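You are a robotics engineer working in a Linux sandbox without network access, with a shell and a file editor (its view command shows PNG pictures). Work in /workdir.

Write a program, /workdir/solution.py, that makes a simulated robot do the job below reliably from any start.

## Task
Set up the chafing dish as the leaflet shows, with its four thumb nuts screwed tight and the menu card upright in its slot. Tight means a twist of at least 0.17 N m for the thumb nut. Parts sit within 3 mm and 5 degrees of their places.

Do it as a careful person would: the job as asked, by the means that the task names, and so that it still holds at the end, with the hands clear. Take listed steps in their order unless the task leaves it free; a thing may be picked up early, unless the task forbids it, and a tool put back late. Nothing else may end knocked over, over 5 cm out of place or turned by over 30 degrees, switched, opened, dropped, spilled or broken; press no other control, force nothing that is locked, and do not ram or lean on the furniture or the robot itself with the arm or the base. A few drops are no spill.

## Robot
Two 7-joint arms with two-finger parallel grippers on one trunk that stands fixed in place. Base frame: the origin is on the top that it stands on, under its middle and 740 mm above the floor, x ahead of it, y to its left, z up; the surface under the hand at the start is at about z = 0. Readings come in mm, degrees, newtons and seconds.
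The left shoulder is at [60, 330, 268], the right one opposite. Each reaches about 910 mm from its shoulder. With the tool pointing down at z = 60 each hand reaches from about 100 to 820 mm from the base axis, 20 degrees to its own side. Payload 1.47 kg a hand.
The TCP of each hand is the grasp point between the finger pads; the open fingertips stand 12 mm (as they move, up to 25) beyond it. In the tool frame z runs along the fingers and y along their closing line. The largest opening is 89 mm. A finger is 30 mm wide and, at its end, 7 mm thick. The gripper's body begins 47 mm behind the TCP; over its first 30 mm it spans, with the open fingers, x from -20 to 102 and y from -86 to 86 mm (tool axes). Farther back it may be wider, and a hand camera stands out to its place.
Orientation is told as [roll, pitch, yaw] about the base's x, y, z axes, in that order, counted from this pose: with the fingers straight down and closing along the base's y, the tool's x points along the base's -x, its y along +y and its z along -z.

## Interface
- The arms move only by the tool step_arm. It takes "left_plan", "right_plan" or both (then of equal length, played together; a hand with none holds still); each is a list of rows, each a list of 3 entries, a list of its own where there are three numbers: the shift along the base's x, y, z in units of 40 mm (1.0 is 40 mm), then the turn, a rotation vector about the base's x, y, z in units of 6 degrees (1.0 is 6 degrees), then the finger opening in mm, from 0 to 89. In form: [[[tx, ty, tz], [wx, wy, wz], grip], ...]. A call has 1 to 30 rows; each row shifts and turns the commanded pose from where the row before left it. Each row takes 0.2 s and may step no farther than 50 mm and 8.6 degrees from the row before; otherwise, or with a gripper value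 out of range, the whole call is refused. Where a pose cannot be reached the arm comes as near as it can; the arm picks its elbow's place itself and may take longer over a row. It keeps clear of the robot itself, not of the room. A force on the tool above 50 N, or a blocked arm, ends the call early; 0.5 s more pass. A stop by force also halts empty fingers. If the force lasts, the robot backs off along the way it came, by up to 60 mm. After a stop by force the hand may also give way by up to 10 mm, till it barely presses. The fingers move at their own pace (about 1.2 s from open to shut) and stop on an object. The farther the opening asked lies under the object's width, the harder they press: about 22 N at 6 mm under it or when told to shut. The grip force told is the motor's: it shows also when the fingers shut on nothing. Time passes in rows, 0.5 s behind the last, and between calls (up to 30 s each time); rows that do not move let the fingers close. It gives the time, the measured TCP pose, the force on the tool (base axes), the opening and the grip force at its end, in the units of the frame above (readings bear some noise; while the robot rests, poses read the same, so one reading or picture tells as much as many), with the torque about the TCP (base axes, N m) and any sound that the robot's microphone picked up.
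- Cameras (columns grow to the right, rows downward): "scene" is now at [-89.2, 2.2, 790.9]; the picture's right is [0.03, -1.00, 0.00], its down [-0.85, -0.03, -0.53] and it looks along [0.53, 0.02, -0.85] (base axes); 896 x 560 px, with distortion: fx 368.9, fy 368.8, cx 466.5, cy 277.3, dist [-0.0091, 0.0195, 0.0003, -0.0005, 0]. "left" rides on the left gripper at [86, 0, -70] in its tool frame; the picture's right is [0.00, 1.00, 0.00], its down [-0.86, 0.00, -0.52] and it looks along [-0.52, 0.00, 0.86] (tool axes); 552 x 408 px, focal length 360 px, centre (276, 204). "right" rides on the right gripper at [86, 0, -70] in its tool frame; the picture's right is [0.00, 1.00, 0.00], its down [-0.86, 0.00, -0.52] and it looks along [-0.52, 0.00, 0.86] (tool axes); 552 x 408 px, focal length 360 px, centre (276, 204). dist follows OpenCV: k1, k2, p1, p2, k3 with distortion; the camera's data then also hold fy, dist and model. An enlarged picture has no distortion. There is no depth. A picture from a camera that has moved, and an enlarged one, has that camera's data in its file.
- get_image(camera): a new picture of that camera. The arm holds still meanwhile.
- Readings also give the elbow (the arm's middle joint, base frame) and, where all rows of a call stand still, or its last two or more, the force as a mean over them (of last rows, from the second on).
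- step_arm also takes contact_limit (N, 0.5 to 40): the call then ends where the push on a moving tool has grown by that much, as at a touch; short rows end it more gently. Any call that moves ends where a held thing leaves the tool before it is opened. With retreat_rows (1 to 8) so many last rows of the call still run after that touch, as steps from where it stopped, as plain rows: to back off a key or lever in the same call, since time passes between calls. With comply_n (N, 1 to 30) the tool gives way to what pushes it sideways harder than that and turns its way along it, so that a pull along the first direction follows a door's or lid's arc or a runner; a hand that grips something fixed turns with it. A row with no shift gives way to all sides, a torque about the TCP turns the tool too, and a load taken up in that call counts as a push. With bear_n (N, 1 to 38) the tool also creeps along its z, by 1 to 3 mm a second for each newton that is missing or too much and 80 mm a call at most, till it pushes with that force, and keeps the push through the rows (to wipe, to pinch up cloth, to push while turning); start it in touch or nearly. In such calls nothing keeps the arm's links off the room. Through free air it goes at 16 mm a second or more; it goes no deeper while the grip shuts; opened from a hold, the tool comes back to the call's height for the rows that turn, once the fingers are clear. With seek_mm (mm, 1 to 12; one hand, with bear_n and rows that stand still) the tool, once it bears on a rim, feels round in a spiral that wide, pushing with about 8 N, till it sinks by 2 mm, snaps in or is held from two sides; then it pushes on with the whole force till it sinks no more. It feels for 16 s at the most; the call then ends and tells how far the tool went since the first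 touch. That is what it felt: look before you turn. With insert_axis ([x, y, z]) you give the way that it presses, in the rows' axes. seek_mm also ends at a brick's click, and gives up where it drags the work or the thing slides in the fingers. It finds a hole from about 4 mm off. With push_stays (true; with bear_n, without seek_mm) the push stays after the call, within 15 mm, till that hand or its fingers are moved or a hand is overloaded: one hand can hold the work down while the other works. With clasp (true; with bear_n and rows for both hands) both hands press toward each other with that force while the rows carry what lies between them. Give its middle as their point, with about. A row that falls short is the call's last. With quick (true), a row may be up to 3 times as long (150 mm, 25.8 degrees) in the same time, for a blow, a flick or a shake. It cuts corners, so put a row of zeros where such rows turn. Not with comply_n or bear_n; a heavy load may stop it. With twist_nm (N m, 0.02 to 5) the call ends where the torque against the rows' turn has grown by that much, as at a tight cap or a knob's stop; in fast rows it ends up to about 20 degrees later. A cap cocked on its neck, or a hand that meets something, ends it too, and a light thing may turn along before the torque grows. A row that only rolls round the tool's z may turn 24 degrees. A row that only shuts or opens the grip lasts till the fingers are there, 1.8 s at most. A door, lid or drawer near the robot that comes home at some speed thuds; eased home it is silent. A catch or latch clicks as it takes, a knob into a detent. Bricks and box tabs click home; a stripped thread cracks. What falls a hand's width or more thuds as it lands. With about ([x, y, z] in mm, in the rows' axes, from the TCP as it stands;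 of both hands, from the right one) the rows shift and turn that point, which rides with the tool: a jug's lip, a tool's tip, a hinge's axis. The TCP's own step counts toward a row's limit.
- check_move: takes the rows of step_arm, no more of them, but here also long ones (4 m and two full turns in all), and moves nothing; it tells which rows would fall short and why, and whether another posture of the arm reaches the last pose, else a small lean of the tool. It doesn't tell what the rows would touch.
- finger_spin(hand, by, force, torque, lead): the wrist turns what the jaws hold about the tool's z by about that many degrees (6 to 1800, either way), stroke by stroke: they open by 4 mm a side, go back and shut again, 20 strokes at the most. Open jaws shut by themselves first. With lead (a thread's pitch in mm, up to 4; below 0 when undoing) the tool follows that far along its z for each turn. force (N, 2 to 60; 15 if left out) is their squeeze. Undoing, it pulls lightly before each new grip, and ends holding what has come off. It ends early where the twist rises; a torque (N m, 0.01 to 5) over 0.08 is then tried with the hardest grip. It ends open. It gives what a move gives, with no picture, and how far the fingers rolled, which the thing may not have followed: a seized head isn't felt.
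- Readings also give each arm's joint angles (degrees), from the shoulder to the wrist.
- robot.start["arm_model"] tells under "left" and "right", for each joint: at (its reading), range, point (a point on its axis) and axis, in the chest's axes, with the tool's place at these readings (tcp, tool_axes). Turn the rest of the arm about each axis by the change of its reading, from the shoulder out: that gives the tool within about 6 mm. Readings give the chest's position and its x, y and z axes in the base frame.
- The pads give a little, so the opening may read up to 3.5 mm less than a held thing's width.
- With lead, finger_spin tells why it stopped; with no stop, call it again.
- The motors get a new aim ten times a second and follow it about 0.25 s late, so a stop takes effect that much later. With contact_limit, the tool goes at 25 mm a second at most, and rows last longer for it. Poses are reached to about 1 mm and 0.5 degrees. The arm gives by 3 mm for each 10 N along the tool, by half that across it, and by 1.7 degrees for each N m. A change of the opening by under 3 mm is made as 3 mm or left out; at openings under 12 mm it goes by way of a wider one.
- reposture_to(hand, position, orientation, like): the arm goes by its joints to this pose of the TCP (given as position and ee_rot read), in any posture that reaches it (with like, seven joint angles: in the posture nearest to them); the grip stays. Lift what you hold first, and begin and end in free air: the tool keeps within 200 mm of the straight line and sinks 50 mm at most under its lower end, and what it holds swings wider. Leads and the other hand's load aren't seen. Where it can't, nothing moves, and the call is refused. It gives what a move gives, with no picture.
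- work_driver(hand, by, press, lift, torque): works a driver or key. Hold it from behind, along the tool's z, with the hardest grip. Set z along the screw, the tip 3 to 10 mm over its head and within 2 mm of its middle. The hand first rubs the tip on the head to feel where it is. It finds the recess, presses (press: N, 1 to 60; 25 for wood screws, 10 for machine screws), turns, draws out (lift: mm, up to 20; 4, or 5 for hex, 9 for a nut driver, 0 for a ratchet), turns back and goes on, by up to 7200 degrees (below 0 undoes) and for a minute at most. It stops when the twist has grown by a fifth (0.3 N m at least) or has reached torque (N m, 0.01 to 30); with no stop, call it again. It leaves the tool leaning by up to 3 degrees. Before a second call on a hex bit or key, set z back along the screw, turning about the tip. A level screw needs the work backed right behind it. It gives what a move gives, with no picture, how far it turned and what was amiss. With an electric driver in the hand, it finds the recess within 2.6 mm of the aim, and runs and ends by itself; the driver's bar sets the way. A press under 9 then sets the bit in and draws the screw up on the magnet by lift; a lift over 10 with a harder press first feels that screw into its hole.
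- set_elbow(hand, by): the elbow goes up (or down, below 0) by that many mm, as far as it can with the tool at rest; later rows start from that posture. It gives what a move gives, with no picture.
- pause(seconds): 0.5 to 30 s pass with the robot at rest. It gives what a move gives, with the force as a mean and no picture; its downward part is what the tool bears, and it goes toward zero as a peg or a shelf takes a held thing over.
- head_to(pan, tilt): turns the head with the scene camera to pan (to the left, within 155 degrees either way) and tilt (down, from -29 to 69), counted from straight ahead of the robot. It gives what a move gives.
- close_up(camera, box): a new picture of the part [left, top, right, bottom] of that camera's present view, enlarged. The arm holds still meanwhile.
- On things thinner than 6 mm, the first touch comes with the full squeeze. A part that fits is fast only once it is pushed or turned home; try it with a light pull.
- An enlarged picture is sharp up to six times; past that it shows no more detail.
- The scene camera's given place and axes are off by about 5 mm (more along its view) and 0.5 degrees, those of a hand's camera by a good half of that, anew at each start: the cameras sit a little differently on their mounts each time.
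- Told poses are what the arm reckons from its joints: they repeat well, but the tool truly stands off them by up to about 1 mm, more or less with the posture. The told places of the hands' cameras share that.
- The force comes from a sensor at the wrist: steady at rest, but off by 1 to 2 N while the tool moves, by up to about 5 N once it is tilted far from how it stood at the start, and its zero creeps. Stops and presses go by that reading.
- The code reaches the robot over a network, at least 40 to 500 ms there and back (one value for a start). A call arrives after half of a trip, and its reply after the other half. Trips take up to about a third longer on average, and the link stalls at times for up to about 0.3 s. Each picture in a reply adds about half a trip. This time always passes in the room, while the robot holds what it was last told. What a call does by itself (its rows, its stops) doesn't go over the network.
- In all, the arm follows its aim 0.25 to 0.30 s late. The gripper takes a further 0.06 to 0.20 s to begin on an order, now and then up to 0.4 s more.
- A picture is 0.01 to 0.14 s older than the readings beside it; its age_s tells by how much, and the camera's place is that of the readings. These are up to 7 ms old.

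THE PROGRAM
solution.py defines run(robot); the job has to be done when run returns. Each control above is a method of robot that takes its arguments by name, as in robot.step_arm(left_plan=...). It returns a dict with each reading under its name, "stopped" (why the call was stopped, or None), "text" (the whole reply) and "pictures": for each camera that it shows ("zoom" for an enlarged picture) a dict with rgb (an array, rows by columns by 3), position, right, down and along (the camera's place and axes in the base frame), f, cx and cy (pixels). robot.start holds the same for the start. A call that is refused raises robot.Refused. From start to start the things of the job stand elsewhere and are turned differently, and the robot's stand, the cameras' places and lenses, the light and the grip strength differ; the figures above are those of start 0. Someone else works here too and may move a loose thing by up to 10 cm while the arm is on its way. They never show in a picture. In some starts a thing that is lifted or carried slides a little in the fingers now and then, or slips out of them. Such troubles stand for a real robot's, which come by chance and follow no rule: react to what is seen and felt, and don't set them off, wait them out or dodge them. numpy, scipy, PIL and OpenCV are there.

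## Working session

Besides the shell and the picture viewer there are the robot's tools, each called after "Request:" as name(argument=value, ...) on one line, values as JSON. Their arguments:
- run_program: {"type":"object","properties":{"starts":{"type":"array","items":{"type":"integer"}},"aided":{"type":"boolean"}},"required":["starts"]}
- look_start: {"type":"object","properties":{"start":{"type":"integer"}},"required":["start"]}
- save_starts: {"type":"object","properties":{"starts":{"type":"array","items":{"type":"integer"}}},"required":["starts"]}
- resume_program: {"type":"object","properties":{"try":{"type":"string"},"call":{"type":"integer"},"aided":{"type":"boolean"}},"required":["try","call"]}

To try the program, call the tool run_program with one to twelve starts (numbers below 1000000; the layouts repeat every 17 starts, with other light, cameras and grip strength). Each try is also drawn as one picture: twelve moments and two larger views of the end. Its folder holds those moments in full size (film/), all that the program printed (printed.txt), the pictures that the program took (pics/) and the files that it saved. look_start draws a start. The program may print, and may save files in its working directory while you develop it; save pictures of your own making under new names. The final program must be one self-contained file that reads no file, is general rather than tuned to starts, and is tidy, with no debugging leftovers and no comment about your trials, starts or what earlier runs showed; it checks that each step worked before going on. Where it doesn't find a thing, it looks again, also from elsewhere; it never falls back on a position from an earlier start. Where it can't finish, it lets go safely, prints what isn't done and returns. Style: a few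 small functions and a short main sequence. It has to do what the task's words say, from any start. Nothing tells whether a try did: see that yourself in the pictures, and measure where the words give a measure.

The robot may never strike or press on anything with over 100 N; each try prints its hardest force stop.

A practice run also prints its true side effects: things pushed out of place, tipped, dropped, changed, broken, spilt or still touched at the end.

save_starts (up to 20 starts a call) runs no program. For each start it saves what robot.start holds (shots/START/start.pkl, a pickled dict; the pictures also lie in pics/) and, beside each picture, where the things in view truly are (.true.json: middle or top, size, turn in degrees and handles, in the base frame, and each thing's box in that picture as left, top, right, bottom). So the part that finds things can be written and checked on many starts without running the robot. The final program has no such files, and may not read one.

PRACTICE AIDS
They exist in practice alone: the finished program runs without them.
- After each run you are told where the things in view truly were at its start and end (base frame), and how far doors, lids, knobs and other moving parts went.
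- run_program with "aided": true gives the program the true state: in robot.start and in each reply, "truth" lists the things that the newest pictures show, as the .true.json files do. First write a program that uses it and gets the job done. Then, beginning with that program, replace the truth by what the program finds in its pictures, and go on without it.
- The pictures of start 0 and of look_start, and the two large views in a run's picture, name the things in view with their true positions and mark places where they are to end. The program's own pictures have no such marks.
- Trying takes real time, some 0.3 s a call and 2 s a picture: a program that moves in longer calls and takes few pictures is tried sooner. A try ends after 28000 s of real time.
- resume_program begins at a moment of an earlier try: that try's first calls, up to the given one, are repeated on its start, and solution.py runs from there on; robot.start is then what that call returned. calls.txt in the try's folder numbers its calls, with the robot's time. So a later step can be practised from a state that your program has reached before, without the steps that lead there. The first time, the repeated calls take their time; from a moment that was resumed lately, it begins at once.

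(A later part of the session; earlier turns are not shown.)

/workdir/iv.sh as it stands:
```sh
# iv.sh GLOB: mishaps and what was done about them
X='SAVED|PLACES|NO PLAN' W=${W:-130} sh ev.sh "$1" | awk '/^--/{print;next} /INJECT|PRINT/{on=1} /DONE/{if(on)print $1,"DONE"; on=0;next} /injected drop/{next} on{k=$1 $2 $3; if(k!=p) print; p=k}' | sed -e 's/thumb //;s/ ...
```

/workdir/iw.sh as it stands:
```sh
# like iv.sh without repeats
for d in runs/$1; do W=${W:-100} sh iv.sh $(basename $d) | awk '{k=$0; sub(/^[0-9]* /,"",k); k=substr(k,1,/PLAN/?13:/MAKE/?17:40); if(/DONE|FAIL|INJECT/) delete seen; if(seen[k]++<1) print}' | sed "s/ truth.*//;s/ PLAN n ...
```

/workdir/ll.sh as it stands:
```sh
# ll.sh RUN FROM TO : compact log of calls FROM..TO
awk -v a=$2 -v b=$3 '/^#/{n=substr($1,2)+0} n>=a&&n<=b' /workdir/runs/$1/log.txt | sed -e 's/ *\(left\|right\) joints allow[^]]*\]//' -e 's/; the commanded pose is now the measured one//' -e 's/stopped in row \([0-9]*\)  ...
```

```bash
cd /workdir; W=90 sh iw.sh '046_start24[57]' | cut -c1-1000; W=165 sh ll.sh 046_start239 369 398
```

```text
-- 046_start245;341 INJECT nut (556.1 68.9 99.9);356 MAKE nut [401 170 10] 3 q1.14 [393.4 167.1 22.3] lean87;357 plan left 62;382 plan right 24;400 DONE;416 INJECT nut (469.3 149.9 118.6);431 MAKE nut [543 207 9] 3 q0.85 [549.7 212.8 10.3] lean4;443 MAKE nut [530 195 9] 3 NONE;454 MAKE nut [564 178 9] 3 q0.76 [563.7 180.5 13.5] lean24;454 plan left 37;461 left hand was stop row 2 (left hand): the force on the tool c;485 INJECT nut (596.2 41.6 137.4);504 MAKE nut [596 42 9] 3 NONE;546 PRINT a nut can't be found;674 FAILED the nut doesn't get into its place;717 PRINT a nut can't be found;974 FAILED the nut doesn't get into its place;1017 PRINT a nut can't be found;1275 FAILED the nut doesn't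 get into its place;
-- 046_start247;353 INJECT nut (546.9 -20.5 187.3);370 MAKE nut [392 61 10] 3 q1.25 [385 58.9 23 ] lean90;370 plan right 102;400 MAKE nut [409 218 9] 3 q1.41 [412.1 216.6 12.6] lean87;400 plan left 62;443 DONE;455 nut has slipped;473 MAKE nut [508 225 9] 3 q1.06 [509.2 223.2 13.9] lean159;474 plan left 64;501 MAKE nut [522 230 9] 3 q1.24 [516 226.5 13 ] lean174;502 plan right 74;533 MAKE nut [432 286 9] 3 q1.25 [434 284.9 12.8] lean89;546 INJECT nut (483.3 222.2 115.8);561 MAKE nut [479 233 15] 3 NONE;572 MAKE nut [483 222 9] 3 NONE;613 PRINT a nut can't be found;739 FAILED the nut doesn't get into its place;781 PRINT a nut can't be found;1033 FAILED the nut doesn't get into its place;
#369 l=1x[0 0 0 0 0 0] g70  -> t743.5 [441.4 523.2 370.3] [0.1 1.7 -162.7] F [0.0 0.1 0.2] gap 70.5 0.1
== MAKE thumb nut [580. 95. 10.] 2 q0.68 [565.4 91.2 19.8] lean6 truth ((580.0 245.0 134.0) 67.0 0)
== PLAN thumb nut left 30 (-2.8 2.8 31.4|0.0 24.0 135.0) [ 32. 14. 0. 120. -43. 39. 97.] 0.5
#370 rep left [32 14 0 120 -43 39 97]  -> t751.0 [558.2 91.5 142.1] [2.1 29.5 -147.7] F [-0.4 -0.2 0.0] gap 70.5 0.0
#371 l=1x[0 0 0 0 0 0] g70  -> t752.1 [558.3 91.9 142.3] [2.1 29.5 -147.7] F [-0.5 -0.2 -0.1] gap 70.5 0.1
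#372 pic left
 fit thumb nut 1 OK q0.68 n63 (565.6 89.6 12.1|-5.4 -2.4 76.4) d [-0.61 -1.78 0. ] [0. 0. 0.] err[ -15.3 -155.6 -113.2] yaw0.4 tilt0
#373 l=4x[ 0.2 -4.2 -72.7 -0.2 -0.2 -0.1] g38 contact_limit=10  -> t756.3 [558.6 88.1 69.7] [2.6 29.6 -147.5] F [-0.2 -0.1 0.2] gap 38.5 0.0
#374 pic left
 fit thumb nut 1 OK q0.53 n63 (564.3 89.7 12.1|-5.4 -2.4 76.4) d [-1.29 0.1 0. ] [0. 0. 0.] err[ -16.5 -155.5 -113.2] yaw0.4 tilt0
#375 l=2x[ -0.9 -1.1 -26.8 0.1 0.1 -0. ] g38 contact_limit=6  -> t758.6 [557.4 87.0 43.2] [2.6 29.6 -147.5] F [-0.6 -0.2 0.2] gap 38.5 0.0
#376 l=1x[0 0 0 0 0 0] g0  -> t760.2 [557.3 86.9 43.3] [2.6 29.6 -147.5] F [-0.5 -0.2 0.6] gap 23.1 26.0
#377 pic left
 fit thumb nut 1 OK q0.54 n62 (563.8 89.7 12.2|-5.1 -2.7 76.4) d [-0.48 -0.08 0.1 ] [ 0.3 0.25 -0. ] err[ -17.1 -155.5 -113.1] yaw0.4 tilt0
#378 l=3x[ 0. 0. 35. 0. 0. 0.] g0 contact_limit=30  -> t762.9 [557.2 86.8 78.3] [2.6 29.6 -147.5] F [-0.4 -0.3 -0.6] gap 23.1 25.8
#379 rep left [34 10 -3 120 -50 44 106]  -> t764.5 [570.1 124.6 183.9] [4.6 36.8 -139.9] F [0.0 -0.2 -0.4] gap 23.1 25.6
#380 rep left [43 24 0 90 -26 60 83]  -> t766.1 [569.6 -31.2 224.4] [0.7 23.9 -151.4] F [-0.4 -0.3 -0.4] gap 23.1 25.9
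#381 pic left
 fit burner tray 9 OK q0.51 n298 (518.0 109.3 0.0|0.0 0.0 88.8) d [1.11 0.4 0. ] [-0. 0. 0.41] err[1. 0. 0.] yaw-0.2 tilt0
#382 pic left
 load thumb nut OK q0.51 n62 (573.0 -29.4 192.7|0.1 0.2 73.2) d [ 0. 0. -0.] [-0. 0. 0.] err[ -6.9 -280.4 62.5] yaw0.2 tilt3 vs0
#383 l=3x[ 2. 0.4 -41.7 0.2 -0.2 0.6] g0 contact_limit=8  -> t769.9 [571.7 -30.1 182.8] [0.7 24.2 -150.8] F [-0.2 0.2 -0.4] gap 23.1 26.2
#384 pic left
 fit burner tray 9 OK q0.51 n220 (517.9 109.0 0.0|0.0 0.0 88.8) d [-0.08 -0.3 0. ] [-0. 0. -0.04] err[ 0.9 -0.3 0. ] yaw-0.2 tilt0
#385 pic left
 load thumb nut OK q0.54 n62 (575.0 -28.4 151.9|0.7 0.8 73.8) d [-0.2 -0.1 0.8] [-0.5 1. -0. ] err[ -4.8 -279.3 21.7] yaw-0.2 tilt3 vs1
#386 l=1x[ -0.5 -1.2 -14. 0.5 -0.9 -0. ] g0 contact_limit=8  -> t772.7 [571.9 -30.7 177.7] [0.6 25.2 -150.5] F [-0.3 0.2 0.7] gap 23.1 26.1 STOP1 touch; the commande
#387 l=6x[0 0 0 0 0 0] g0  -> t774.7 [571.0 -31.4 177.6] [0.3 24.9 -150.7] F [0.1 0.3 0.4] gap 23.1 25.4
== PRINT Trying again: the left hand was stopped: STOP1 touch; the commanded pose now lies on the row's line as far along as the tool got
#388 l=6x[ 0. 0. 46.1 0. 0. 0. ] g0  -> t776.7 [570.9 -31.2 223.9] [0.4 24.8 -150.7] F [-0.3 0.0 -0.6] gap 23.1 26.0
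#389 rep left [43 24 0 90 -28 60 85]  -> t778.0 [570.8 -30.9 223.6] [0.6 25.3 -151.1] F [-0.6 0.1 -0.7] gap 23.1 26.0
#390 pic left
 fit burner tray 9 OK q0.49 n296 (518.0 109.8 0.0|0.0 0.0 88.8) d [0.1 0.88 0. ] [-0. -0. 0.04] err[1. 0.6 0. ] yaw-0.2 tilt0
#391 pic left
 load thumb nut OK q0.48 n60 (573.8 -28.4 192.7|4.6 1.9 73.8) d [-0.8 0.4 -0. ] [-0.6 5. 0.2] err[ -5.4 -279.4 62.5] yaw-0.2 tilt3 vs5
#392 l=3x[ -1.3 -0.2 -42.1 0.5 -4.9 0.1] g0 contact_limit=8  -> t781.7 [569.6 -30.6 181.3] [2.9 29.8 -149.9] F [-0.3 0.0 -0.5] gap 23.1 25.4
#393 pic left
 fit burner tray 9 FAIL q0.39 n211 (517.6 109.0 0.0|0.0 0.0 88.8) d [-0.39 -0.84 -0. ] [ 0. -0. -0.04] err[ 0.6 -0.2 0. ] yaw-0.2 tilt0
 fit burner tray 9 FAIL q0.39 n211 (517.6 108.9 0.0|-0.0 0.0 88.8) d [-0.41 -0.97 -0. ] [-0. -0. -0.05] err[ 0.6 -0.4 0. ] yaw-0.2 tilt0
#394 pic scene
#395 l=6x[0 0 0 0 0 0] g0  -> t784.9 [569.6 -30.8 181.3] [2.9 29.8 -149.9] F [-0.4 0.0 -0.5] gap 23.1 26.1
== PRINT Trying again: the burner tray is not where it should be
#396 l=6x[ 0. 0. 42.2 0. 0. 0. ] g0  -> t786.9 [569.4 -30.8 223.4] [2.9 29.8 -149.9] F [-0.4 0.0 -0.7] gap 23.1 25.9
#397 pic left
#398 pic scene
 detect burner tray [388. 648. -20. 240.] []
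 detect burner tray [388. 648. -20. 240.] []
```

```bash
cd /workdir && ls && wc -l src/* && cat src/g_handling.py
```

```text
__pycache__
ac2.py
acc.py
aid.py
asm.py
at.py
at2.py
at3.py
at4.py
build.sh
cal.py
cal0.pkl
cj.py
cn.py
cn2.py
cnt.py
core.py
cr.py
dev.py
devsol.py
ds.py
dv.py
e1.py
ev.sh
exp.py
fake.py
fr.py
fr2.py
fr3.py
gr.py
grid.py
hits.py
iv.sh
iw.sh
kin.py
lay.py
layouts.pkl
ld.py
lg.sh
lgt.py
ll.sh
ln.py
log.txt
mc.py
mc2.py
mc3.py
meas.py
meas2.py
mk.py
mo.py
mont.py
nl.py
ov
pics
pm.py
pn.py
pp.py
prog.py
qs.py
rcd.py
rec.py
rk.py
runs
shots
sl.py
solution.py
sp.py
src
src_ctx10
src_ctx11
src_ctx12
src_ctx13
src_ctx14
src_ctx5a
src_ctx7
src_ctx9
start0
sub.py
sv.py
t1.py
t2.py
t3.py
t4.py
t5.py
tn.py
top.py
tr.py
tune.py
tv.py
v
   76 src/a_geometry.py
  291 src/b_parts.py
  287 src/c_vision.py
  122 src/d_reach.py
  216 src/e_robot.py
  334 src/f_finding.py
  439 src/g_handling.py
  236 src/h_steps.py
   54 src/i_job.py
 2055 total
# ---------------------------------------------------------------- taking and setting down

RISE = 100
UNWOUND = -35                                       # from this angle, the right wrist can turn on by half a turn
PRESS = {"insert_axis": [0, 0, -1]}
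ASIDE = ((0, 0), (0, 0), (1.2, 0.5), (-1.2, -0.5), (-0.5, 1.2), (0.5, -1.2))


@dataclass
class Seat:
    """Where a part belongs on its base, and how deep it goes in."""
    kind: Kind
    base: Part
    local: np.ndarray
    depth: float
    slack: float                                    # a touch higher than this over the seat is on its rim

    @property
    def pose(self):
        return self.base.pose @ self.local

    @property
    def rise(self):
        return self.depth + headroom(self.kind)


@dataclass
class Plan:
    cost: float
    arm: Arm
    part: Part
    hold: Hold
    joints: np.ndarray


def headroom(kind):
    """How high over a surface a part is brought before it is lowered."""
    return max(60, kind.droop + 25)


def blindness(T):
    """A cost for tool poses in which the hand's camera looks too far off the plumb line to see what is under it."""
    return max(0, 130 - lean(T @ CAMERA)) * 0.6


def effort(arm, part, goal, start, end):
    """A cost for turning the joints and the part on its way to `goal`; a nut needs room for the wrist to turn on."""
    cramped = max(0, arm.side * end[6] - UNWOUND) * (part.kind is NUT)
    return abs(end - start).max() / 40 + norm(turn_between(part.pose, goal)) * part.kind.size / 1000 + cramped / 4


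def plan_move(cell, parts, goal, rise, holds=None, turning=True):
    """The easiest way to take one of these parts that also serves to set it down at `goal`; None if there is none."""
    kind, best, known = parts[0].kind, None, {}
    ends = [goal @ pose(yaw=yaw) for yaw in turns_of(kind) if turning or not yaw]
    rooms = {(arm, held): arm.room(but=parts * held) for arm in cell.arms for held in (False, True)}

    def access(arm, T, gap, height, held):
        key = arm, gap, (T.round(2) + 0.0).tobytes()
        if key not in known:
            known[key] = arm.access(T, gap, height, rooms[arm, held])
        return known[key]

    for hold, arm, part in product(sorted(holds or kind.holds, key=attrgetter("cost")), cell.arms, parts):
        if best and hold.cost >= best.cost:
            break
        downward = [end for end in ends if end[2] @ hold.grasp[:, 2] < -0.2]
        take = downward and access(arm, part.pose @ hold.outside, hold.width + hold.berth, RISE, False)
        for end in downward if take else ():
            put = access(arm, end @ hold.grasp, hold.width + 9, rise, True)
            if put:
                cost = hold.cost + take.cost + put.cost + effort(arm, part, end, take.joints, put.joints)
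                cost += sum(blindness(T @ hold.grasp) for T in (part.pose, end))
                if not best or cost < best.cost:
                    best = Plan(cost, arm, part, hold, take.joints)
    return best


def glide(arm, T, **options):
    stopped = arm.slide(T, **options)
    if stopped:
        raise Trouble(f"the {arm.name} hand was stopped: {stopped}")


def settle(arm, goal, size, slack, limit=8):
    """Takes what the fingers hold to about `slack` from pose `goal`; small steps are halved, as they overshoot."""
    glide(arm, goal @ inv(arm.carried), contact_limit=limit)
    for enough in np.linspace(slack, max(slack, 0.9), 10):
        held = arm.tool @ arm.carried
        miss, turn, middle = (goal - held)[:2, 3], turn_between(held, goal), pose(*held[:3, 3])
        turn *= abs(turn) > 110 * enough / max(size, 80)
        if norm(miss) < enough and not turn.any():
            break
        glide(arm, middle @ from_twist(0.55 * np.r_[miss, 0, turn]) @ inv(middle) @ arm.tool)


def finger_axes(arm):
    """Upright axes at the pads, with y along the closing line."""
    line = arm.tool[:3, 1]
    ahead = np.cross(line, [0, 0, 1]) / norm(line[:2])
    return from_axes(ahead, line, np.cross(ahead, line), apply(arm.tool, [0, 0, 12]))


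def aligned(cell, picture):
    """The picture, with its camera's place corrected so that it shows the stand where that is known to be."""
    stand = cell.group(cell.tray)
    fit(stand, [picture], FIXED, None, cell.solids(but=stand), 3, [3, 3, 4, 0.2, 0.2, 0.2])
    return picture


def head_views(cell, part):
    """The head's picture of a part at the stand; none of a nut, which it shows too coarsely."""
    return [] if part.kind is NUT else [aligned(cell, cell.look(part.corners))]


def check_load(arm, more=()):
    """Sees whether the part still lies in the fingers as it did, and if not, how it lies now."""
    cell, part, axes = arm.cell, arm.load, finger_axes(arm)
    pictures = [arm.look(part.corners)] + head_views(cell, part) + [aligned(cell, picture) for picture in more]
    solids, small = cell.solids(but=[part]), part.kind.size < 100
    best = fit([part], pictures, np.full(6, 0.1), solids=solids, reach=2)
    best.quality += 0.1 * small
    slips = (product((0, 10, 20, 30, 40), [0], (0, -12, 12)) if small
             else product([0], (0, -6, 6, -12, 12, -18, 18, -24, 24), (0, -7, 7, -16, 16)))
    slips = [axes @ pose(0, 0, -sunk, 0, pitch, roll) @ inv(axes) for sunk, roll, pitch in slips]
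    for starts, enough in ((slips[:1], 1), (slips[1:], 0.72)):
        best = best_fit(best, [part], starts, enough, pictures, [1.5, 0.3, 5, 3, 6, 2], axes, solids, 8)
    if not is_sure(part.kind, best, 0.9):
        raise Trouble(f"it can't be seen how the {part.kind.name} lies in the fingers")
    part.pose = best.move @ part.pose
    arm.carried = inv(arm.tool) @ part.pose


def is_gone(cell, parts):
    """Whether the head has a view of where these parts should be, and doesn't see them there."""
    seen = fit(parts, [cell.look(parts[0].corners)], NEAR, None, cell.solids(but=parts), 3)
    return seen.count > 40 and not is_sure(parts[0].kind, seen, 0.75)


def follow(cell, part, picture, reach):
    """Refits the part, and moves what is on it along; tells whether the picture shows it."""
    found = refit(cell, [part], [picture], reach=reach)
    if found:
        move_all([other for other in cell.parts if other.base is part], found.move)
    return found is not None


def approach(plan):
    """Brings the open fingers down round the part, following it by eye; for the card, which may lean, its rack."""
    cell, arm, part, hold, large = plan.arm.cell, plan.arm, plan.part, plan.hold, plan.part.kind.size > 200
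    guide = part.base if part.kind is CARD and part.base else part
    tips = apply(part.pose @ hold.outside, oblong(30, 0, fingertip(hold.width)))
    height = np.clip(part.corners[:, 2].max() - tips[:, 2].min() + 10, 0, RISE - 20)
    if large and not follow(cell, part, overlook(arm, part), 12):
        raise missing(part)
    arm.travel(plan.joints)
    arm.stay(gap=max(hold.width + 30, 70))
    for reach in (3, 3, 3) if large else (12, 5, 5, 5):
        if not follow(cell, guide, arm.look(guide.corners), reach) and (not large or is_gone(cell, [part])):
            break
        target = backed(part.pose @ hold.outside, height)
        if distance(arm.tool, target) < 3:
            return glide(arm, part.pose @ hold.grasp, contact_limit=6)
        glide(arm, target, gap=hold.width + hold.berth, contact_limit=10 if lean(part.pose) > 1 else None)
    raise missing(guide)


def lift(arm):
    """Lifts the load straight up till it is free of what is round it."""
    (middle, half), room = arm.load.kind.box, arm.room()
    if arm.load.kind is LEG and 5 < lean(arm.load.pose) < 40:
        glide(arm, shifted(arm.tool, *20 * arm.load.pose[:3, 2]), pace=8, contact_limit=15)
    points = points_in([(arm.load.pose @ pose(*middle), half)])
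    height = next((z for z in range(35, 150, 15) if room.clearance(points + [0, 0, z]) > 12), 150)
    glide(arm, shifted(arm.tool, z=height + arm.load.kind.droop), pace=12, contact_limit=30)


def is_upended(cell, nut, picture, quality):
    """Whether a nut that fits a close picture this well lies the other way up than was thought."""
    return quality < max(0.65, fit([Part(NUT, nut.pose @ NUT.twins[0])], [picture], solids=cell.solids([nut])).quality)


def grip(plan):
    """Shuts the fingers on the part, which they centre between them."""
    arm, part = plan.arm, plan.part
    arm.stay(gap=0)
    arm.width, arm.carried = plan.hold.width, inv(arm.tool) @ part.pose
    arm.carried[1, 3] -= (arm.carried @ plan.hold.grasp)[1, 3]
    part.pose = arm.tool @ arm.carried


def pick(plan):
    cell, arm, part = plan.arm.cell, plan.arm, plan.part
    plan.hold.cost += 12
    approach(plan)
    if part.kind is PAN:                            # its handle is low: the pads need all of it
        arm.stay(gap=10)
        arm.slide(arm.tool @ pose(z=5), pace=1.5, contact_limit=3)
    grip(plan)
    picture, spread = arm.look(part.corners), [2, 2, 0.01, 0.5, 0.05, 2] if lean(part.pose) < 1 else [2, 2, 1, 3, 1, 3]
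    seen = refit(cell, [part], [picture], spread, finger_axes(arm), 4)
    doubtful = part.kind is NUT and lean(part.pose) < 3 and (not seen or is_upended(cell, part, picture, seen.quality))
    if doubtful or abs(arm.read("finger_gap") - arm.width) > (6 if part.kind is NUT else 2.5):
        raise missing(part)
    plan.hold.cost -= 12
    arm.load, arm.carried, part.base = part, inv(arm.tool) @ part.pose, None
    if plan.hold.entry:
        glide(arm, arm.tool @ pose(z=-plan.hold.entry), contact_limit=15)
    lift(arm)


def on_edge(arm, T):
    """A posture that holds the load over pose T nearly on its edge, where it has less leverage, or None."""
    room, grip = arm.room(), pose(*(T @ inv(arm.carried))[:3, 3])
    axis = np.cross(T[:3, 3] - grip[:3, 3], [0, 0, 1])
    inward = -arm.side * np.sign(axis @ grip[:3, 3])
    for angle in (65, 50, 35):
        turn = grip @ from_twist(np.r_[0, 0, 0, angle * axis / norm(axis)]) @ inv(grip)
        way = arm.access(shifted(turn @ T @ inv(arm.carried), z=60), arm.width, 0, room)
        if way:
            return np.clip(way.joints + np.r_[np.zeros(6), 55 * inward], *LIMITS)
    return None


def way_over(arm, goal, rise):
    """The handiest of the load's like turns for coming down to `goal` and the posture for it, or None."""
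    room, ways = arm.room(), []
    for turn in turns_of(arm.load.kind):
        end = goal @ pose(yaw=turn)
        way = arm.access(end @ inv(arm.carried), arm.width + 5, rise, room, -1.2)
        if way:
            ways.append((way.cost + effort(arm, arm.load, end, arm.joints, way.joints), turn, way.joints))
    return min(ways, key=itemgetter(0))[1:] if ways else None


def carry(arm, goal, rise):
    """Takes the load to `rise` over `goal`, the long frame on its edge; tells by which turn it will sit there."""
    way = way_over(arm, goal, rise)
    if not way:
        raise Trouble(f"the {arm.load.kind.name} can't be set down as it is held")
    turn, joints = way
    if arm.load.kind is FRAME and norm((arm.load.pose - goal)[:2, 3]) > 100:
        for via in [on_edge(arm, levelled(T, goal[2, 3] + rise)) for T in (arm.load.pose, goal @ pose(yaw=turn))]:
            if via is not None and arm.route(via) is not None:
                arm.travel(via)
    arm.travel(joints)
    return turn


def sight(arm, picture, level):
    """Corrects the place of the stand by how the picture shows its parts up to about this level."""
    cell, stand = arm.cell, arm.cell.group(arm.cell.tray)
    low = [part for part in stand if part.pose[2, 3] < level + 50]
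    if arm.load:
        picture.fingers += [(frame, half + 2) for frame, half in arm.load.solids]
    found = refit(cell, low, [picture], STILL, reach=2.5) or refit(cell, low, [picture], NEAR)
    if found:
        move_all([part for part in stand if part not in low], found.move)
    elif is_gone(cell, stand):
        raise missing(cell.tray)
    cell.tray.lost = False


def hover(arm, seat, aside):
    """Brings the load, by eye, to just over its seat; the other hand looks at the frame's far end."""
    turn = carry(arm, seat.pose, seat.rise)
    for height, slack in ((18, 2), (5, 0.4)):
        if seat.kind.droop and arm.read("finger_gap") > arm.width + 3.5:
            set_down(arm, [])
            raise Trouble(f"the {seat.kind.name} has prised the fingers apart and needs a new grip")
        far_end = 2 * arm.load.middle - finger_axes(arm)[:3, 3]
        more = hand_views(arm.cell, far_end, 240) if seat.kind is FRAME and slack < 1 else ()
        sight(arm, arm.look(), seat.pose[2, 3])
        check_load(arm, more)
        settle(arm, shifted(seat.pose @ pose(yaw=turn), *aside, seat.depth + height), seat.kind.size, slack)


def lower(arm, level, limit=6):
    """Lowers the load till it touches; tells how far over `level` it then is."""
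    arm.slide(shifted(arm.tool, z=level - 6 - arm.load.pose[2, 3]), pace=3, contact_limit=limit)
    return arm.load.pose[2, 3] - level


def insert(arm, seat):
    """Lowers the load into its seat, feeling for the way in if it lands on the rim."""
    level = seat.pose[2, 3]
    if lower(arm, level) > seat.slack and lower(arm, level) > seat.slack:
        arm.stay(10, bear_n=8, seek_mm=3, **PRESS)
        arm.slide(shifted(arm.tool, z=3))
        if lower(arm, level) > seat.slack:
            raise Trouble(f"the {seat.kind.name} doesn't go in")


def withdraw(arm):
    """Opens the fingers and draws them back."""
    arm.load = None
    arm.stay(gap=max(arm.opening, arm.read("finger_gap") + 9))
    glide(arm, backed(arm.tool, 25), pace=8)
    glide(arm, shifted(arm.tool, z=RISE - 25), gap=max(arm.opening, 50))


def still_holds(arm):
    """After a mishap: lets the fingers shut, and tells whether the load is still between them."""
    part, arm.load = arm.load, None
    arm.stay(6)
    if arm.read("finger_gap") > 2:
        arm.load, arm.width = part, min(arm.width, float(arm.read("finger_gap")))
    else:
        part.pose, part.lost = levelled(part.pose), True
    return arm.load is not None


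def deliver(arm, seat, enter=insert):
    """Brings the load into its seat, trying afresh if it slides or lands on the rim."""
    cell = arm.cell
    for aside in ASIDE:
        if not way_over(arm, seat.pose, seat.rise):
            break
        try:
            hover(arm, seat, aside)
            return enter(arm, seat)
        except Trouble as trouble:
            if not (arm.load and still_holds(arm)):
                raise
            print(f"Trying again: {trouble}")
        glide(arm, shifted(arm.tool, z=max(10, seat.pose[2, 3] + seat.rise - arm.load.pose[2, 3])), pace=8)
        if cell.tray.lost:
            relocate(cell, cell.tray, [arm.look(), cell.look(area_corners(around(cell.tray.middle, 240)))])
    raise Trouble(f"the {seat.kind.name} can't be brought into its seat")


def free_spots(cell, part, turn=EYE):
    """Poses, nearest first, at which the part has room on the table where something as large has stood."""
    room = Room(FURNITURE[1:] + cell.solids(but=[part]))
    turned = Part(part.kind, turn @ pose(*-part.kind.box[0]))
    for spot in sorted(cell.spots, key=lambda spot: norm(spot.middle - part.middle)):
        placed = turned.moved(shifted(spot.pose, z=-turned.corners[:, 2].min()))
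        if spot.kind.size > 0.9 * part.kind.size and room.clearance(points_in(placed.solids)) > 10:
            yield placed.pose


def set_down(arm, goals):
    """Puts the load on the table at the first of the poses that the arm can reach, or else on what is under it."""
    part, goal = arm.load, next((T for T in goals if way_over(arm, T, headroom(arm.load.kind))), None)
    if goal is not None:
        carry(arm, goal, headroom(part.kind))
    lower(arm, -30)
    withdraw(arm)
    part.lost = True


def clear_hands(cell):
    """Frees the hands of what they hold and takes them away from things."""
    for arm in cell.arms:
        if arm.load and still_holds(arm):
            set_down(arm, free_spots(cell, arm.load))
        if arm.room().clearance(*placed_balls(arm.side, arm.joints, hand_balls(arm.opening))) < 20:
            withdraw(arm)
        arm.park()


def bother(cell, part, seat):
    """The cost of the easiest way to bring the part to its seat."""
    plan = plan_move(cell, [part], seat.pose, seat.rise)
    return plan.cost if plan else 999


def plan_drag(cell, part, goal):
    return plan_move(cell, [part], goal, RISE, part.kind.drags, False)


def drag(plan, goal):
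    """Slides a part, without lifting it, by as much as it lies off `goal`."""
    arm, part, move = plan.arm, plan.part, goal @ inv(plan.part.pose)
    approach(plan)
    part.lost = True
    goal = move @ part.pose
    grip(plan)
    with suppress(Trouble):
        settle(arm, goal, part.kind.size, 0.6, 25)
    part.pose = levelled(arm.tool @ arm.carried, goal[2, 3])
    withdraw(arm)


def on_table(cell, part):
    """Whether the part is about within the ground between the robot and where things first stood."""
    things = cell.spots + [cell.tray] + cell.of(EASEL)
    ground = np.vstack([thing.corners for thing in things] + [oblong(200, 800, 0, 100)])
    ground = cv2.convexHull(ground[:, :2].astype("f"))
    return all(cv2.pointPolygonTest(ground, corner, True) > -48 for corner in part.corners[:, :2].tolist())


def ease(cell, part, shifts, cost):
    """Slides a part by that one of the shifts which lessens cost() most; tells whether any was worth it."""
    start, others, ways = part.pose, cell.solids(but=[part]), []
    worth = cost() - 12
    for x, y in shifts if worth > 25 else ():
        moved = [part.moved(pose(k * x, k * y, 4.5)) for k in (0.5, 1)]
        if all(gap_between(one.solids, others) > 4 and on_table(cell, one) for one in moved):
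            part.pose = goal = shifted(start, x, y)
            price, part.pose = cost() + np.hypot(x, y) / 20, start
            if price < worth and (plan := plan_drag(cell, part, goal)):
                ways.append((price + plan.cost / 2, plan, goal))
    if ways:
        _, plan, goal = min(ways, key=itemgetter(0))
        drag(plan, goal)
        part.lost = not refit(cell, [part], [overlook(plan.arm, part)], reach=12)
    return bool(ways)


def relays(cell, part):
    """Plans and goals for taking the part to a free spot: upright, on its side or, at the worst, still upside down."""
    rooms = [(arm, arm.room()) for arm in cell.arms]
    holds = [hold for hold in part.kind.holds + (scooping(part) if part.kind is NUT else [])
             if any(arm.access(part.pose @ hold.grasp, hold.width + hold.berth, 0, room) for arm, room in rooms)]
    turns = [EYE] + [pose(yaw=yaw, pitch=90) for yaw in range(0, 360, 45) if part.kind.topples > 90]
    goals = [T for turn in turns for T in list(free_spots(cell, part, turn))[:3]]
    if lean(part.pose) > 135:
        goals += [T for T in free_spots(cell, part, pose(pitch=180)) if distance(T, part.pose) > 30]
    for goal in goals if holds else ():
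        if plan := plan_move(cell, [part], goal, headroom(part.kind), holds):
            yield plan, goal


def relay(cell, part, seat):
    """Takes a part that lies awkwardly to a pose on the table that is better for it; tells whether there was one."""
    way = None
    for plan, goal in relays(cell, part):
        if plan_move(cell, [Part(part.kind, goal)], seat.pose, seat.rise):
            way = plan, goal
            break
        if lean(part.pose) > 135:
            way = way or (plan, goal)
    if way:
        pick(way[0])
        set_down(way[0].arm, [way[1]])
    return bool(way)
```

```bash
cd /workdir && cat src/h_steps.py src/i_job.py
```

```text
# ---------------------------------------------------------------- the steps

TIGHT = 0.27
LOOSE_FITS = (PAN, DISH, LID)                       # their seats don't centre them
SHIFTS = [point[:2] for far in (30, 50, 70) for point in circle(far, 0)[::3]]


def loose_parts(cell, kind):
    return [part for part in cell.of(kind) if part.root is not cell.tray]


def draw_nearer(cell, part, seat):
    """Slides a large part to where it is easier to take; for the frame, the pan is slid out of its way first."""
    if part.kind is FRAME and bother(cell, part, seat) > 120:
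        for pan in loose_parts(cell, PAN):
            ease(cell, pan, SHIFTS, lambda: 2 * max(0, 80 - gap_between(pan.solids, part.solids)))
    if ease(cell, part, SHIFTS, lambda: bother(cell, part, seat)):
        review(cell)


def fetch(cell, seat):
    """Takes up a part for the seat, one that has fallen on other things first; tells which arm has it."""
    complete(cell, [seat.kind])
    for part in loose_parts(cell, seat.kind):
        if part.kind.size > 200 and part.pose[2, 3] < 1:
            draw_nearer(cell, part, seat)
    for _ in range(6):
        loose = loose_parts(cell, seat.kind)
        astray = [part for part in loose if not part.base and (part.pose[2, 3] > 1 or lean(part.pose) > 1)]
        for parts in filter(None, [[part] for part in astray] + [[part for part in loose if part not in astray]]):
            plan = plan_move(cell, parts, seat.pose, seat.rise)
            if plan:
                pick(plan)
                return plan.arm
            if relay(cell, parts[0], seat):
                review(cell)
                break
        else:
            break
    for part in loose_parts(cell, seat.kind)[:1]:
        part.lost = True
    raise Trouble(f"no {seat.kind.name} can be brought to its place")


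def lies_in(part, seat, slack, tilt=4, high=3):
    """Whether the part lies in the seat: within `slack` sideways, twice as many degrees turned, `tilt` and `high`."""
    miss = inv(nearest_like(part.kind, seat.pose, part.pose)) @ part.pose
    return (norm(miss[:2, 3]) < slack and abs(miss[2, 3]) < high and lean(miss) < tilt
            and abs(heading(miss[:3, 0])) < 2 * slack)


def note_seated(part, seat):
    """Notes the part as seated; one that fits loosely is taken to be where it was seen."""
    goal = nearest_like(part.kind, seat.pose, part.pose)
    part.pose = levelled(part.pose, goal[2, 3]) if part.kind in LOOSE_FITS else goal
    part.base, part.lost = seat.base, False


def gauge(cell, part, picture):
    """Measures in one picture just how the tray, the frame and a part on them lie to each other."""
    stand = cell.group(cell.tray)
    for body in [[part]] + [[one for one in stand if one.kind in kinds] for kinds in ((FRAME, NUT), (TRAY, CAN))]:
        refit(cell, body, [picture], STILL, reach=2)


def inspect(arm, seat, part):
    """Sees that the part has gone into its seat, and just where it sits."""
    cell, part.pose, part.base = arm.cell, nearest_like(part.kind, seat.pose, part.pose), None
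    picture = overlook(arm, part, cell.tray.pose[:3, 1]) if part.kind.size > 100 else arm.look()
    sight(arm, picture, seat.pose[2, 3])
    pictures = [arm.look(part.corners) if part.kind is NUT else picture] + head_views(cell, part)
    found = refit(cell, [part], pictures, [2, 2, 0.5, 0.3, 0.3, 2])
    if not (found and lies_in(part, seat, 6) and (found.quality > 0.6 or part.kind in (CAN, LEG, NUT))):
        raise missing(part)
    if part.kind in LOOSE_FITS:
        part.pose = levelled(part.pose, seat.pose[2, 3])
        gauge(cell, part, picture)


def centre(cell, seat, part):
    """Slides a part that fits loosely till it is near both the middle of its seat and its place on the tray."""
    x, _, z = (inv(cell.tray.pose) @ seat.pose)[:3, 3]
    seats = seat, replace(seat, base=cell.tray, local=pose(53 * round(x / 53), 0, z))
    while part.nudges < 5 and not all(lies_in(part, one, 1.4 + 0.2 * part.nudges) for one in seats):
        part.nudges += 1
        goal = levelled(sum(nearest_like(part.kind, one.pose, part.pose) for one in seats) / 2, part.pose[2, 3])
        plan = plan_drag(cell, part, goal)
        if plan:
            cell.park(but=plan.arm)
            drag(plan, goal)
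            inspect(plan.arm, seat, part)


def put_part(cell, seat):
    part = next((part for part in loose_parts(cell, seat.kind) if lies_in(part, seat, 6, 2.5)), None)
    if not part:
        arm = fetch(cell, seat)
        part = arm.load
        deliver(arm, seat)
        part.lost = True
        withdraw(arm)
        inspect(arm, seat, part)
    if part.kind in LOOSE_FITS:
        centre(cell, seat, part)
    note_seated(part, seat)


def spin_tight(arm, seat):
    """Spins the nut between the fingers down its stud till it is tight, unwinding the wrist for each go."""
    upright, unwound = seat.pose @ from_above(0, 0, 5, 0, 24.5)[4].grasp, min(UNWOUND, arm.side * arm.joints[6])
    for _ in range(6):
        back, level = arm.side * arm.joints[6] - unwound, max(arm.tool[2, 3], upright[2, 3])
        for _ in range(2 if back > 15 else 0):
            glide(arm, pose(*seat.pose[:2, 3], level, heading(-arm.tool[:3, 0]) + back / 2) @ DOWN)
        reply = arm.order("finger_spin", hand=arm.name, by=1080, force=15, torque=TIGHT, lead=1)
        arm.opening = float(arm.read("finger_gap"))
        if "torque asked" in (reply["stopped"] or ""):
            return
    raise Trouble("the thumb nut doesn't get tight")


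def put_nut(cell, seat):
    start = Seat(NUT, seat.base, seat.local @ pose(z=6), 3, 2.2)
    nut, arm = next((nut for nut in loose_parts(cell, NUT) if lies_in(nut, start, 8, 10, 8)), None), None
    if not nut:
        arm = fetch(cell, start)
        nut = arm.load
        deliver(arm, start)
        arm.load, nut.lost = None, True
        if lean(arm.tool @ DOWN) > 3:
            withdraw(arm)
            arm.park()
            arm = None
    if not arm:
        nut.pose = levelled(start.pose, np.clip(nut.pose[2, 3], seat.pose[2, 3], start.pose[2, 3]))
        upright = [hold for hold in NUT.holds if lean(hold.grasp @ DOWN) < 1]
        plan = plan_move(cell, [nut], nut.pose, RISE, upright, False)
        if not plan:
            raise Trouble("the thumb nut can't be reached from straight above")
        approach(plan)
        arm = plan.arm
    spin_tight(arm, seat)
    withdraw(arm)
    inspect(arm, seat, nut)
    note_seated(nut, seat)


def beside_slot(cell, y, z, gap):
    """Brings a hand to the slot's side of the stand, the fingers' narrow sides at y and their tips at z on the tray."""
    ways = []
    for arm, tilt in product(cell.arms, range(-28, 9, 4)):
        local = pose(0, y, z, 90, tilt) @ DOWN @ pose(x=15.5, z=-fingertip(gap))
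        way = arm.access(cell.tray.pose @ local, gap, 60, arm.room())
        if way:
            ways.append((way.cost + abs(tilt) + 10 * arm.parked, arm, local, way.joints))
    if not ways:
        raise Trouble("the slot's side of the stand can't be reached")
    _, arm, local, joints = min(ways, key=itemgetter(0))
    cell.park(but=arm)
    arm.travel(joints)
    arm.stay(gap=gap)
    sight(arm, arm.look(), 0)
    glide(arm, cell.tray.pose @ local, contact_limit=4)
    return arm


def along_tray(arm, x=0, y=0, z=0):
    return shifted(arm.tool, *arm.cell.tray.pose[:3, :3] @ [x, y, z])


def leaning_seat(cell):
    """The cost and the seat of wedging the card in its slot, leaning out for the hand to clear the frame."""
    ways = []
    for angle in (15, 17, 19):
        sunk = (4.8 - 4 * np.cos(np.radians(angle))) / np.sin(np.radians(angle))
        local = SLOT @ pose(y=-2.4, z=12, roll=angle) @ pose(y=2, z=-sunk)
        seat = Seat(CARD, cell.tray, shifted(local, y=0.7), sunk, 1)
        ways.append((bother(cell, cell.of(CARD)[0], seat) + angle, seat))
    return min(ways, key=itemgetter(0))


def set_tray(cell):
    """Draws the empty tray nearer by its rings if its slot would be hard to reach with the frame on."""
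    def cost():
        cell.parts.append(Part(FRAME, cell.tray.pose @ pose(z=112)))
        price = leaning_seat(cell)[0]
        cell.parts.pop()
        return price

    if cost() > 70:
        ease(cell, cell.tray, [38 * cell.tray.pose[:2, 1]], cost)


def wedge(arm, seat):
    """Lowers the leaning card into the slot's mouth."""
    if lower(arm, seat.pose[2, 3], 3) > seat.slack:
        arm.slide(along_tray(arm, y=-2), pace=0.5, bear_n=3, **PRESS)


def stand_up(arm):
    """Pushes the leaning card upright and then down; tells whether it has gone to the slot's bottom."""
    arm.slide(along_tray(arm, y=21), pace=1.5, contact_limit=3)
    for y, z in ((-5, 0), (0, 25), (18, 0)):
        glide(arm, along_tray(arm, 0, y, z))
    arm.slide(along_tray(arm, z=-22), pace=2, contact_limit=4)
    return arm.tool[2, 3] - fingertip(arm.opening) < 70


def jog(arm):
    """Nudges the card, which stands between the open fingers, off either end of its slot."""
    ends = [along_tray(arm, x) for x in (-11.5, 11.5, 0)]
    for T in ends:
        arm.slide(T, pace=1.5, contact_limit=2)


def put_card(cell, seat):
    """Leans the card into the slot's mouth, as the frame leaves the hand no room over it, then pushes it upright."""
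    card = cell.of(CARD)[0]
    if not lies_in(card, seat, 15, 30, 15):
        leaning = leaning_seat(cell)[1]
        arm = fetch(cell, leaning)
        deliver(arm, leaning, wedge)
        card.lost = True
        withdraw(arm)
    if not lies_in(card, seat, 3, 4, 2):
        arm = beside_slot(cell, -126, 60, 20)
        card.pose, card.lost = seat.pose, True
        if not stand_up(arm):
            withdraw(arm)
            arm = beside_slot(cell, -99, 31, 89)
            jog(arm)
        withdraw(arm)
        inspect(arm, seat, card)
    note_seated(card, seat)


# ---------------------------------------------------------------- the job

def steps(cell):
    """The seats of each of the leaflet's steps, in its order."""
    tray, frame, pan = cell.tray, cell.of(FRAME)[0], cell.of(PAN)[0]
    yield [Seat(CAN, tray, pose(x, 0, 12), 12, 6) for x in (-55, 55)]
    yield [Seat(LEG, tray, pose(x, y, 12), 22, 5) for x, y in SOCKETS]
    yield [Seat(FRAME, tray, pose(z=112), 21, 7)]
    yield [Seat(NUT, frame, pose(x, y, 12), 9, 7.5) for x, y in SOCKETS]
    yield [Seat(PAN, frame, pose(z=-31), 43, 12)]
    yield [Seat(DISH, pan, pose(x, 0, 4), 66, 11) for x in (-53, 53)]
    yield [Seat(LID, pan, inv(pan.pose) @ dish.pose @ pose(z=56.5), 8, 3.5) for dish in cell.of(DISH)]
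    yield [Seat(CARD, tray, SLOT, 12, 2)]


def open_seats(cell):
    """The seats that are not yet filled, in the leaflet's order and the farthest first."""
    for seats in steps(cell):
        for seat in sorted(seats, key=lambda seat: -norm(seat.pose[:2, 3])):
            if not any(part.base is seat.base and distance(part.pose, seat.pose) < 10 for part in cell.of(seat.kind)):
                yield seat


def persist(cell, step, *arguments):
    """Does a step, starting afresh after each mishap; tells whether it got done."""
    for _ in range(7):
        try:
            clear_hands(cell)
            review(cell)
            step(cell, *arguments)
            return True
        except Trouble as trouble:
            print(f"Trying again: {trouble}")
    return False


def fill(cell, seat):
    if not persist(cell, {NUT: put_nut, CARD: put_card}.get(seat.kind, put_part), seat):
        raise Trouble(f"the {seat.kind.name} doesn't get into its place")


def run(robot):
    cell = Cell(robot)
    try:
        get_ready(cell)
        persist(cell, set_tray)
        while seat := next(open_seats(cell), None):
            fill(cell, seat)
    except Trouble as trouble:
        print(f"Giving up: {trouble}")
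        left = [seat.kind for seat in open_seats(cell)] if cell.spots else [CAN, LEG, FRAME, NUT, PAN, DISH, LID, CARD]
        print("Not in place:", ", ".join(kind.name for kind in left))
    with suppress(Trouble):
        clear_hands(cell)
```

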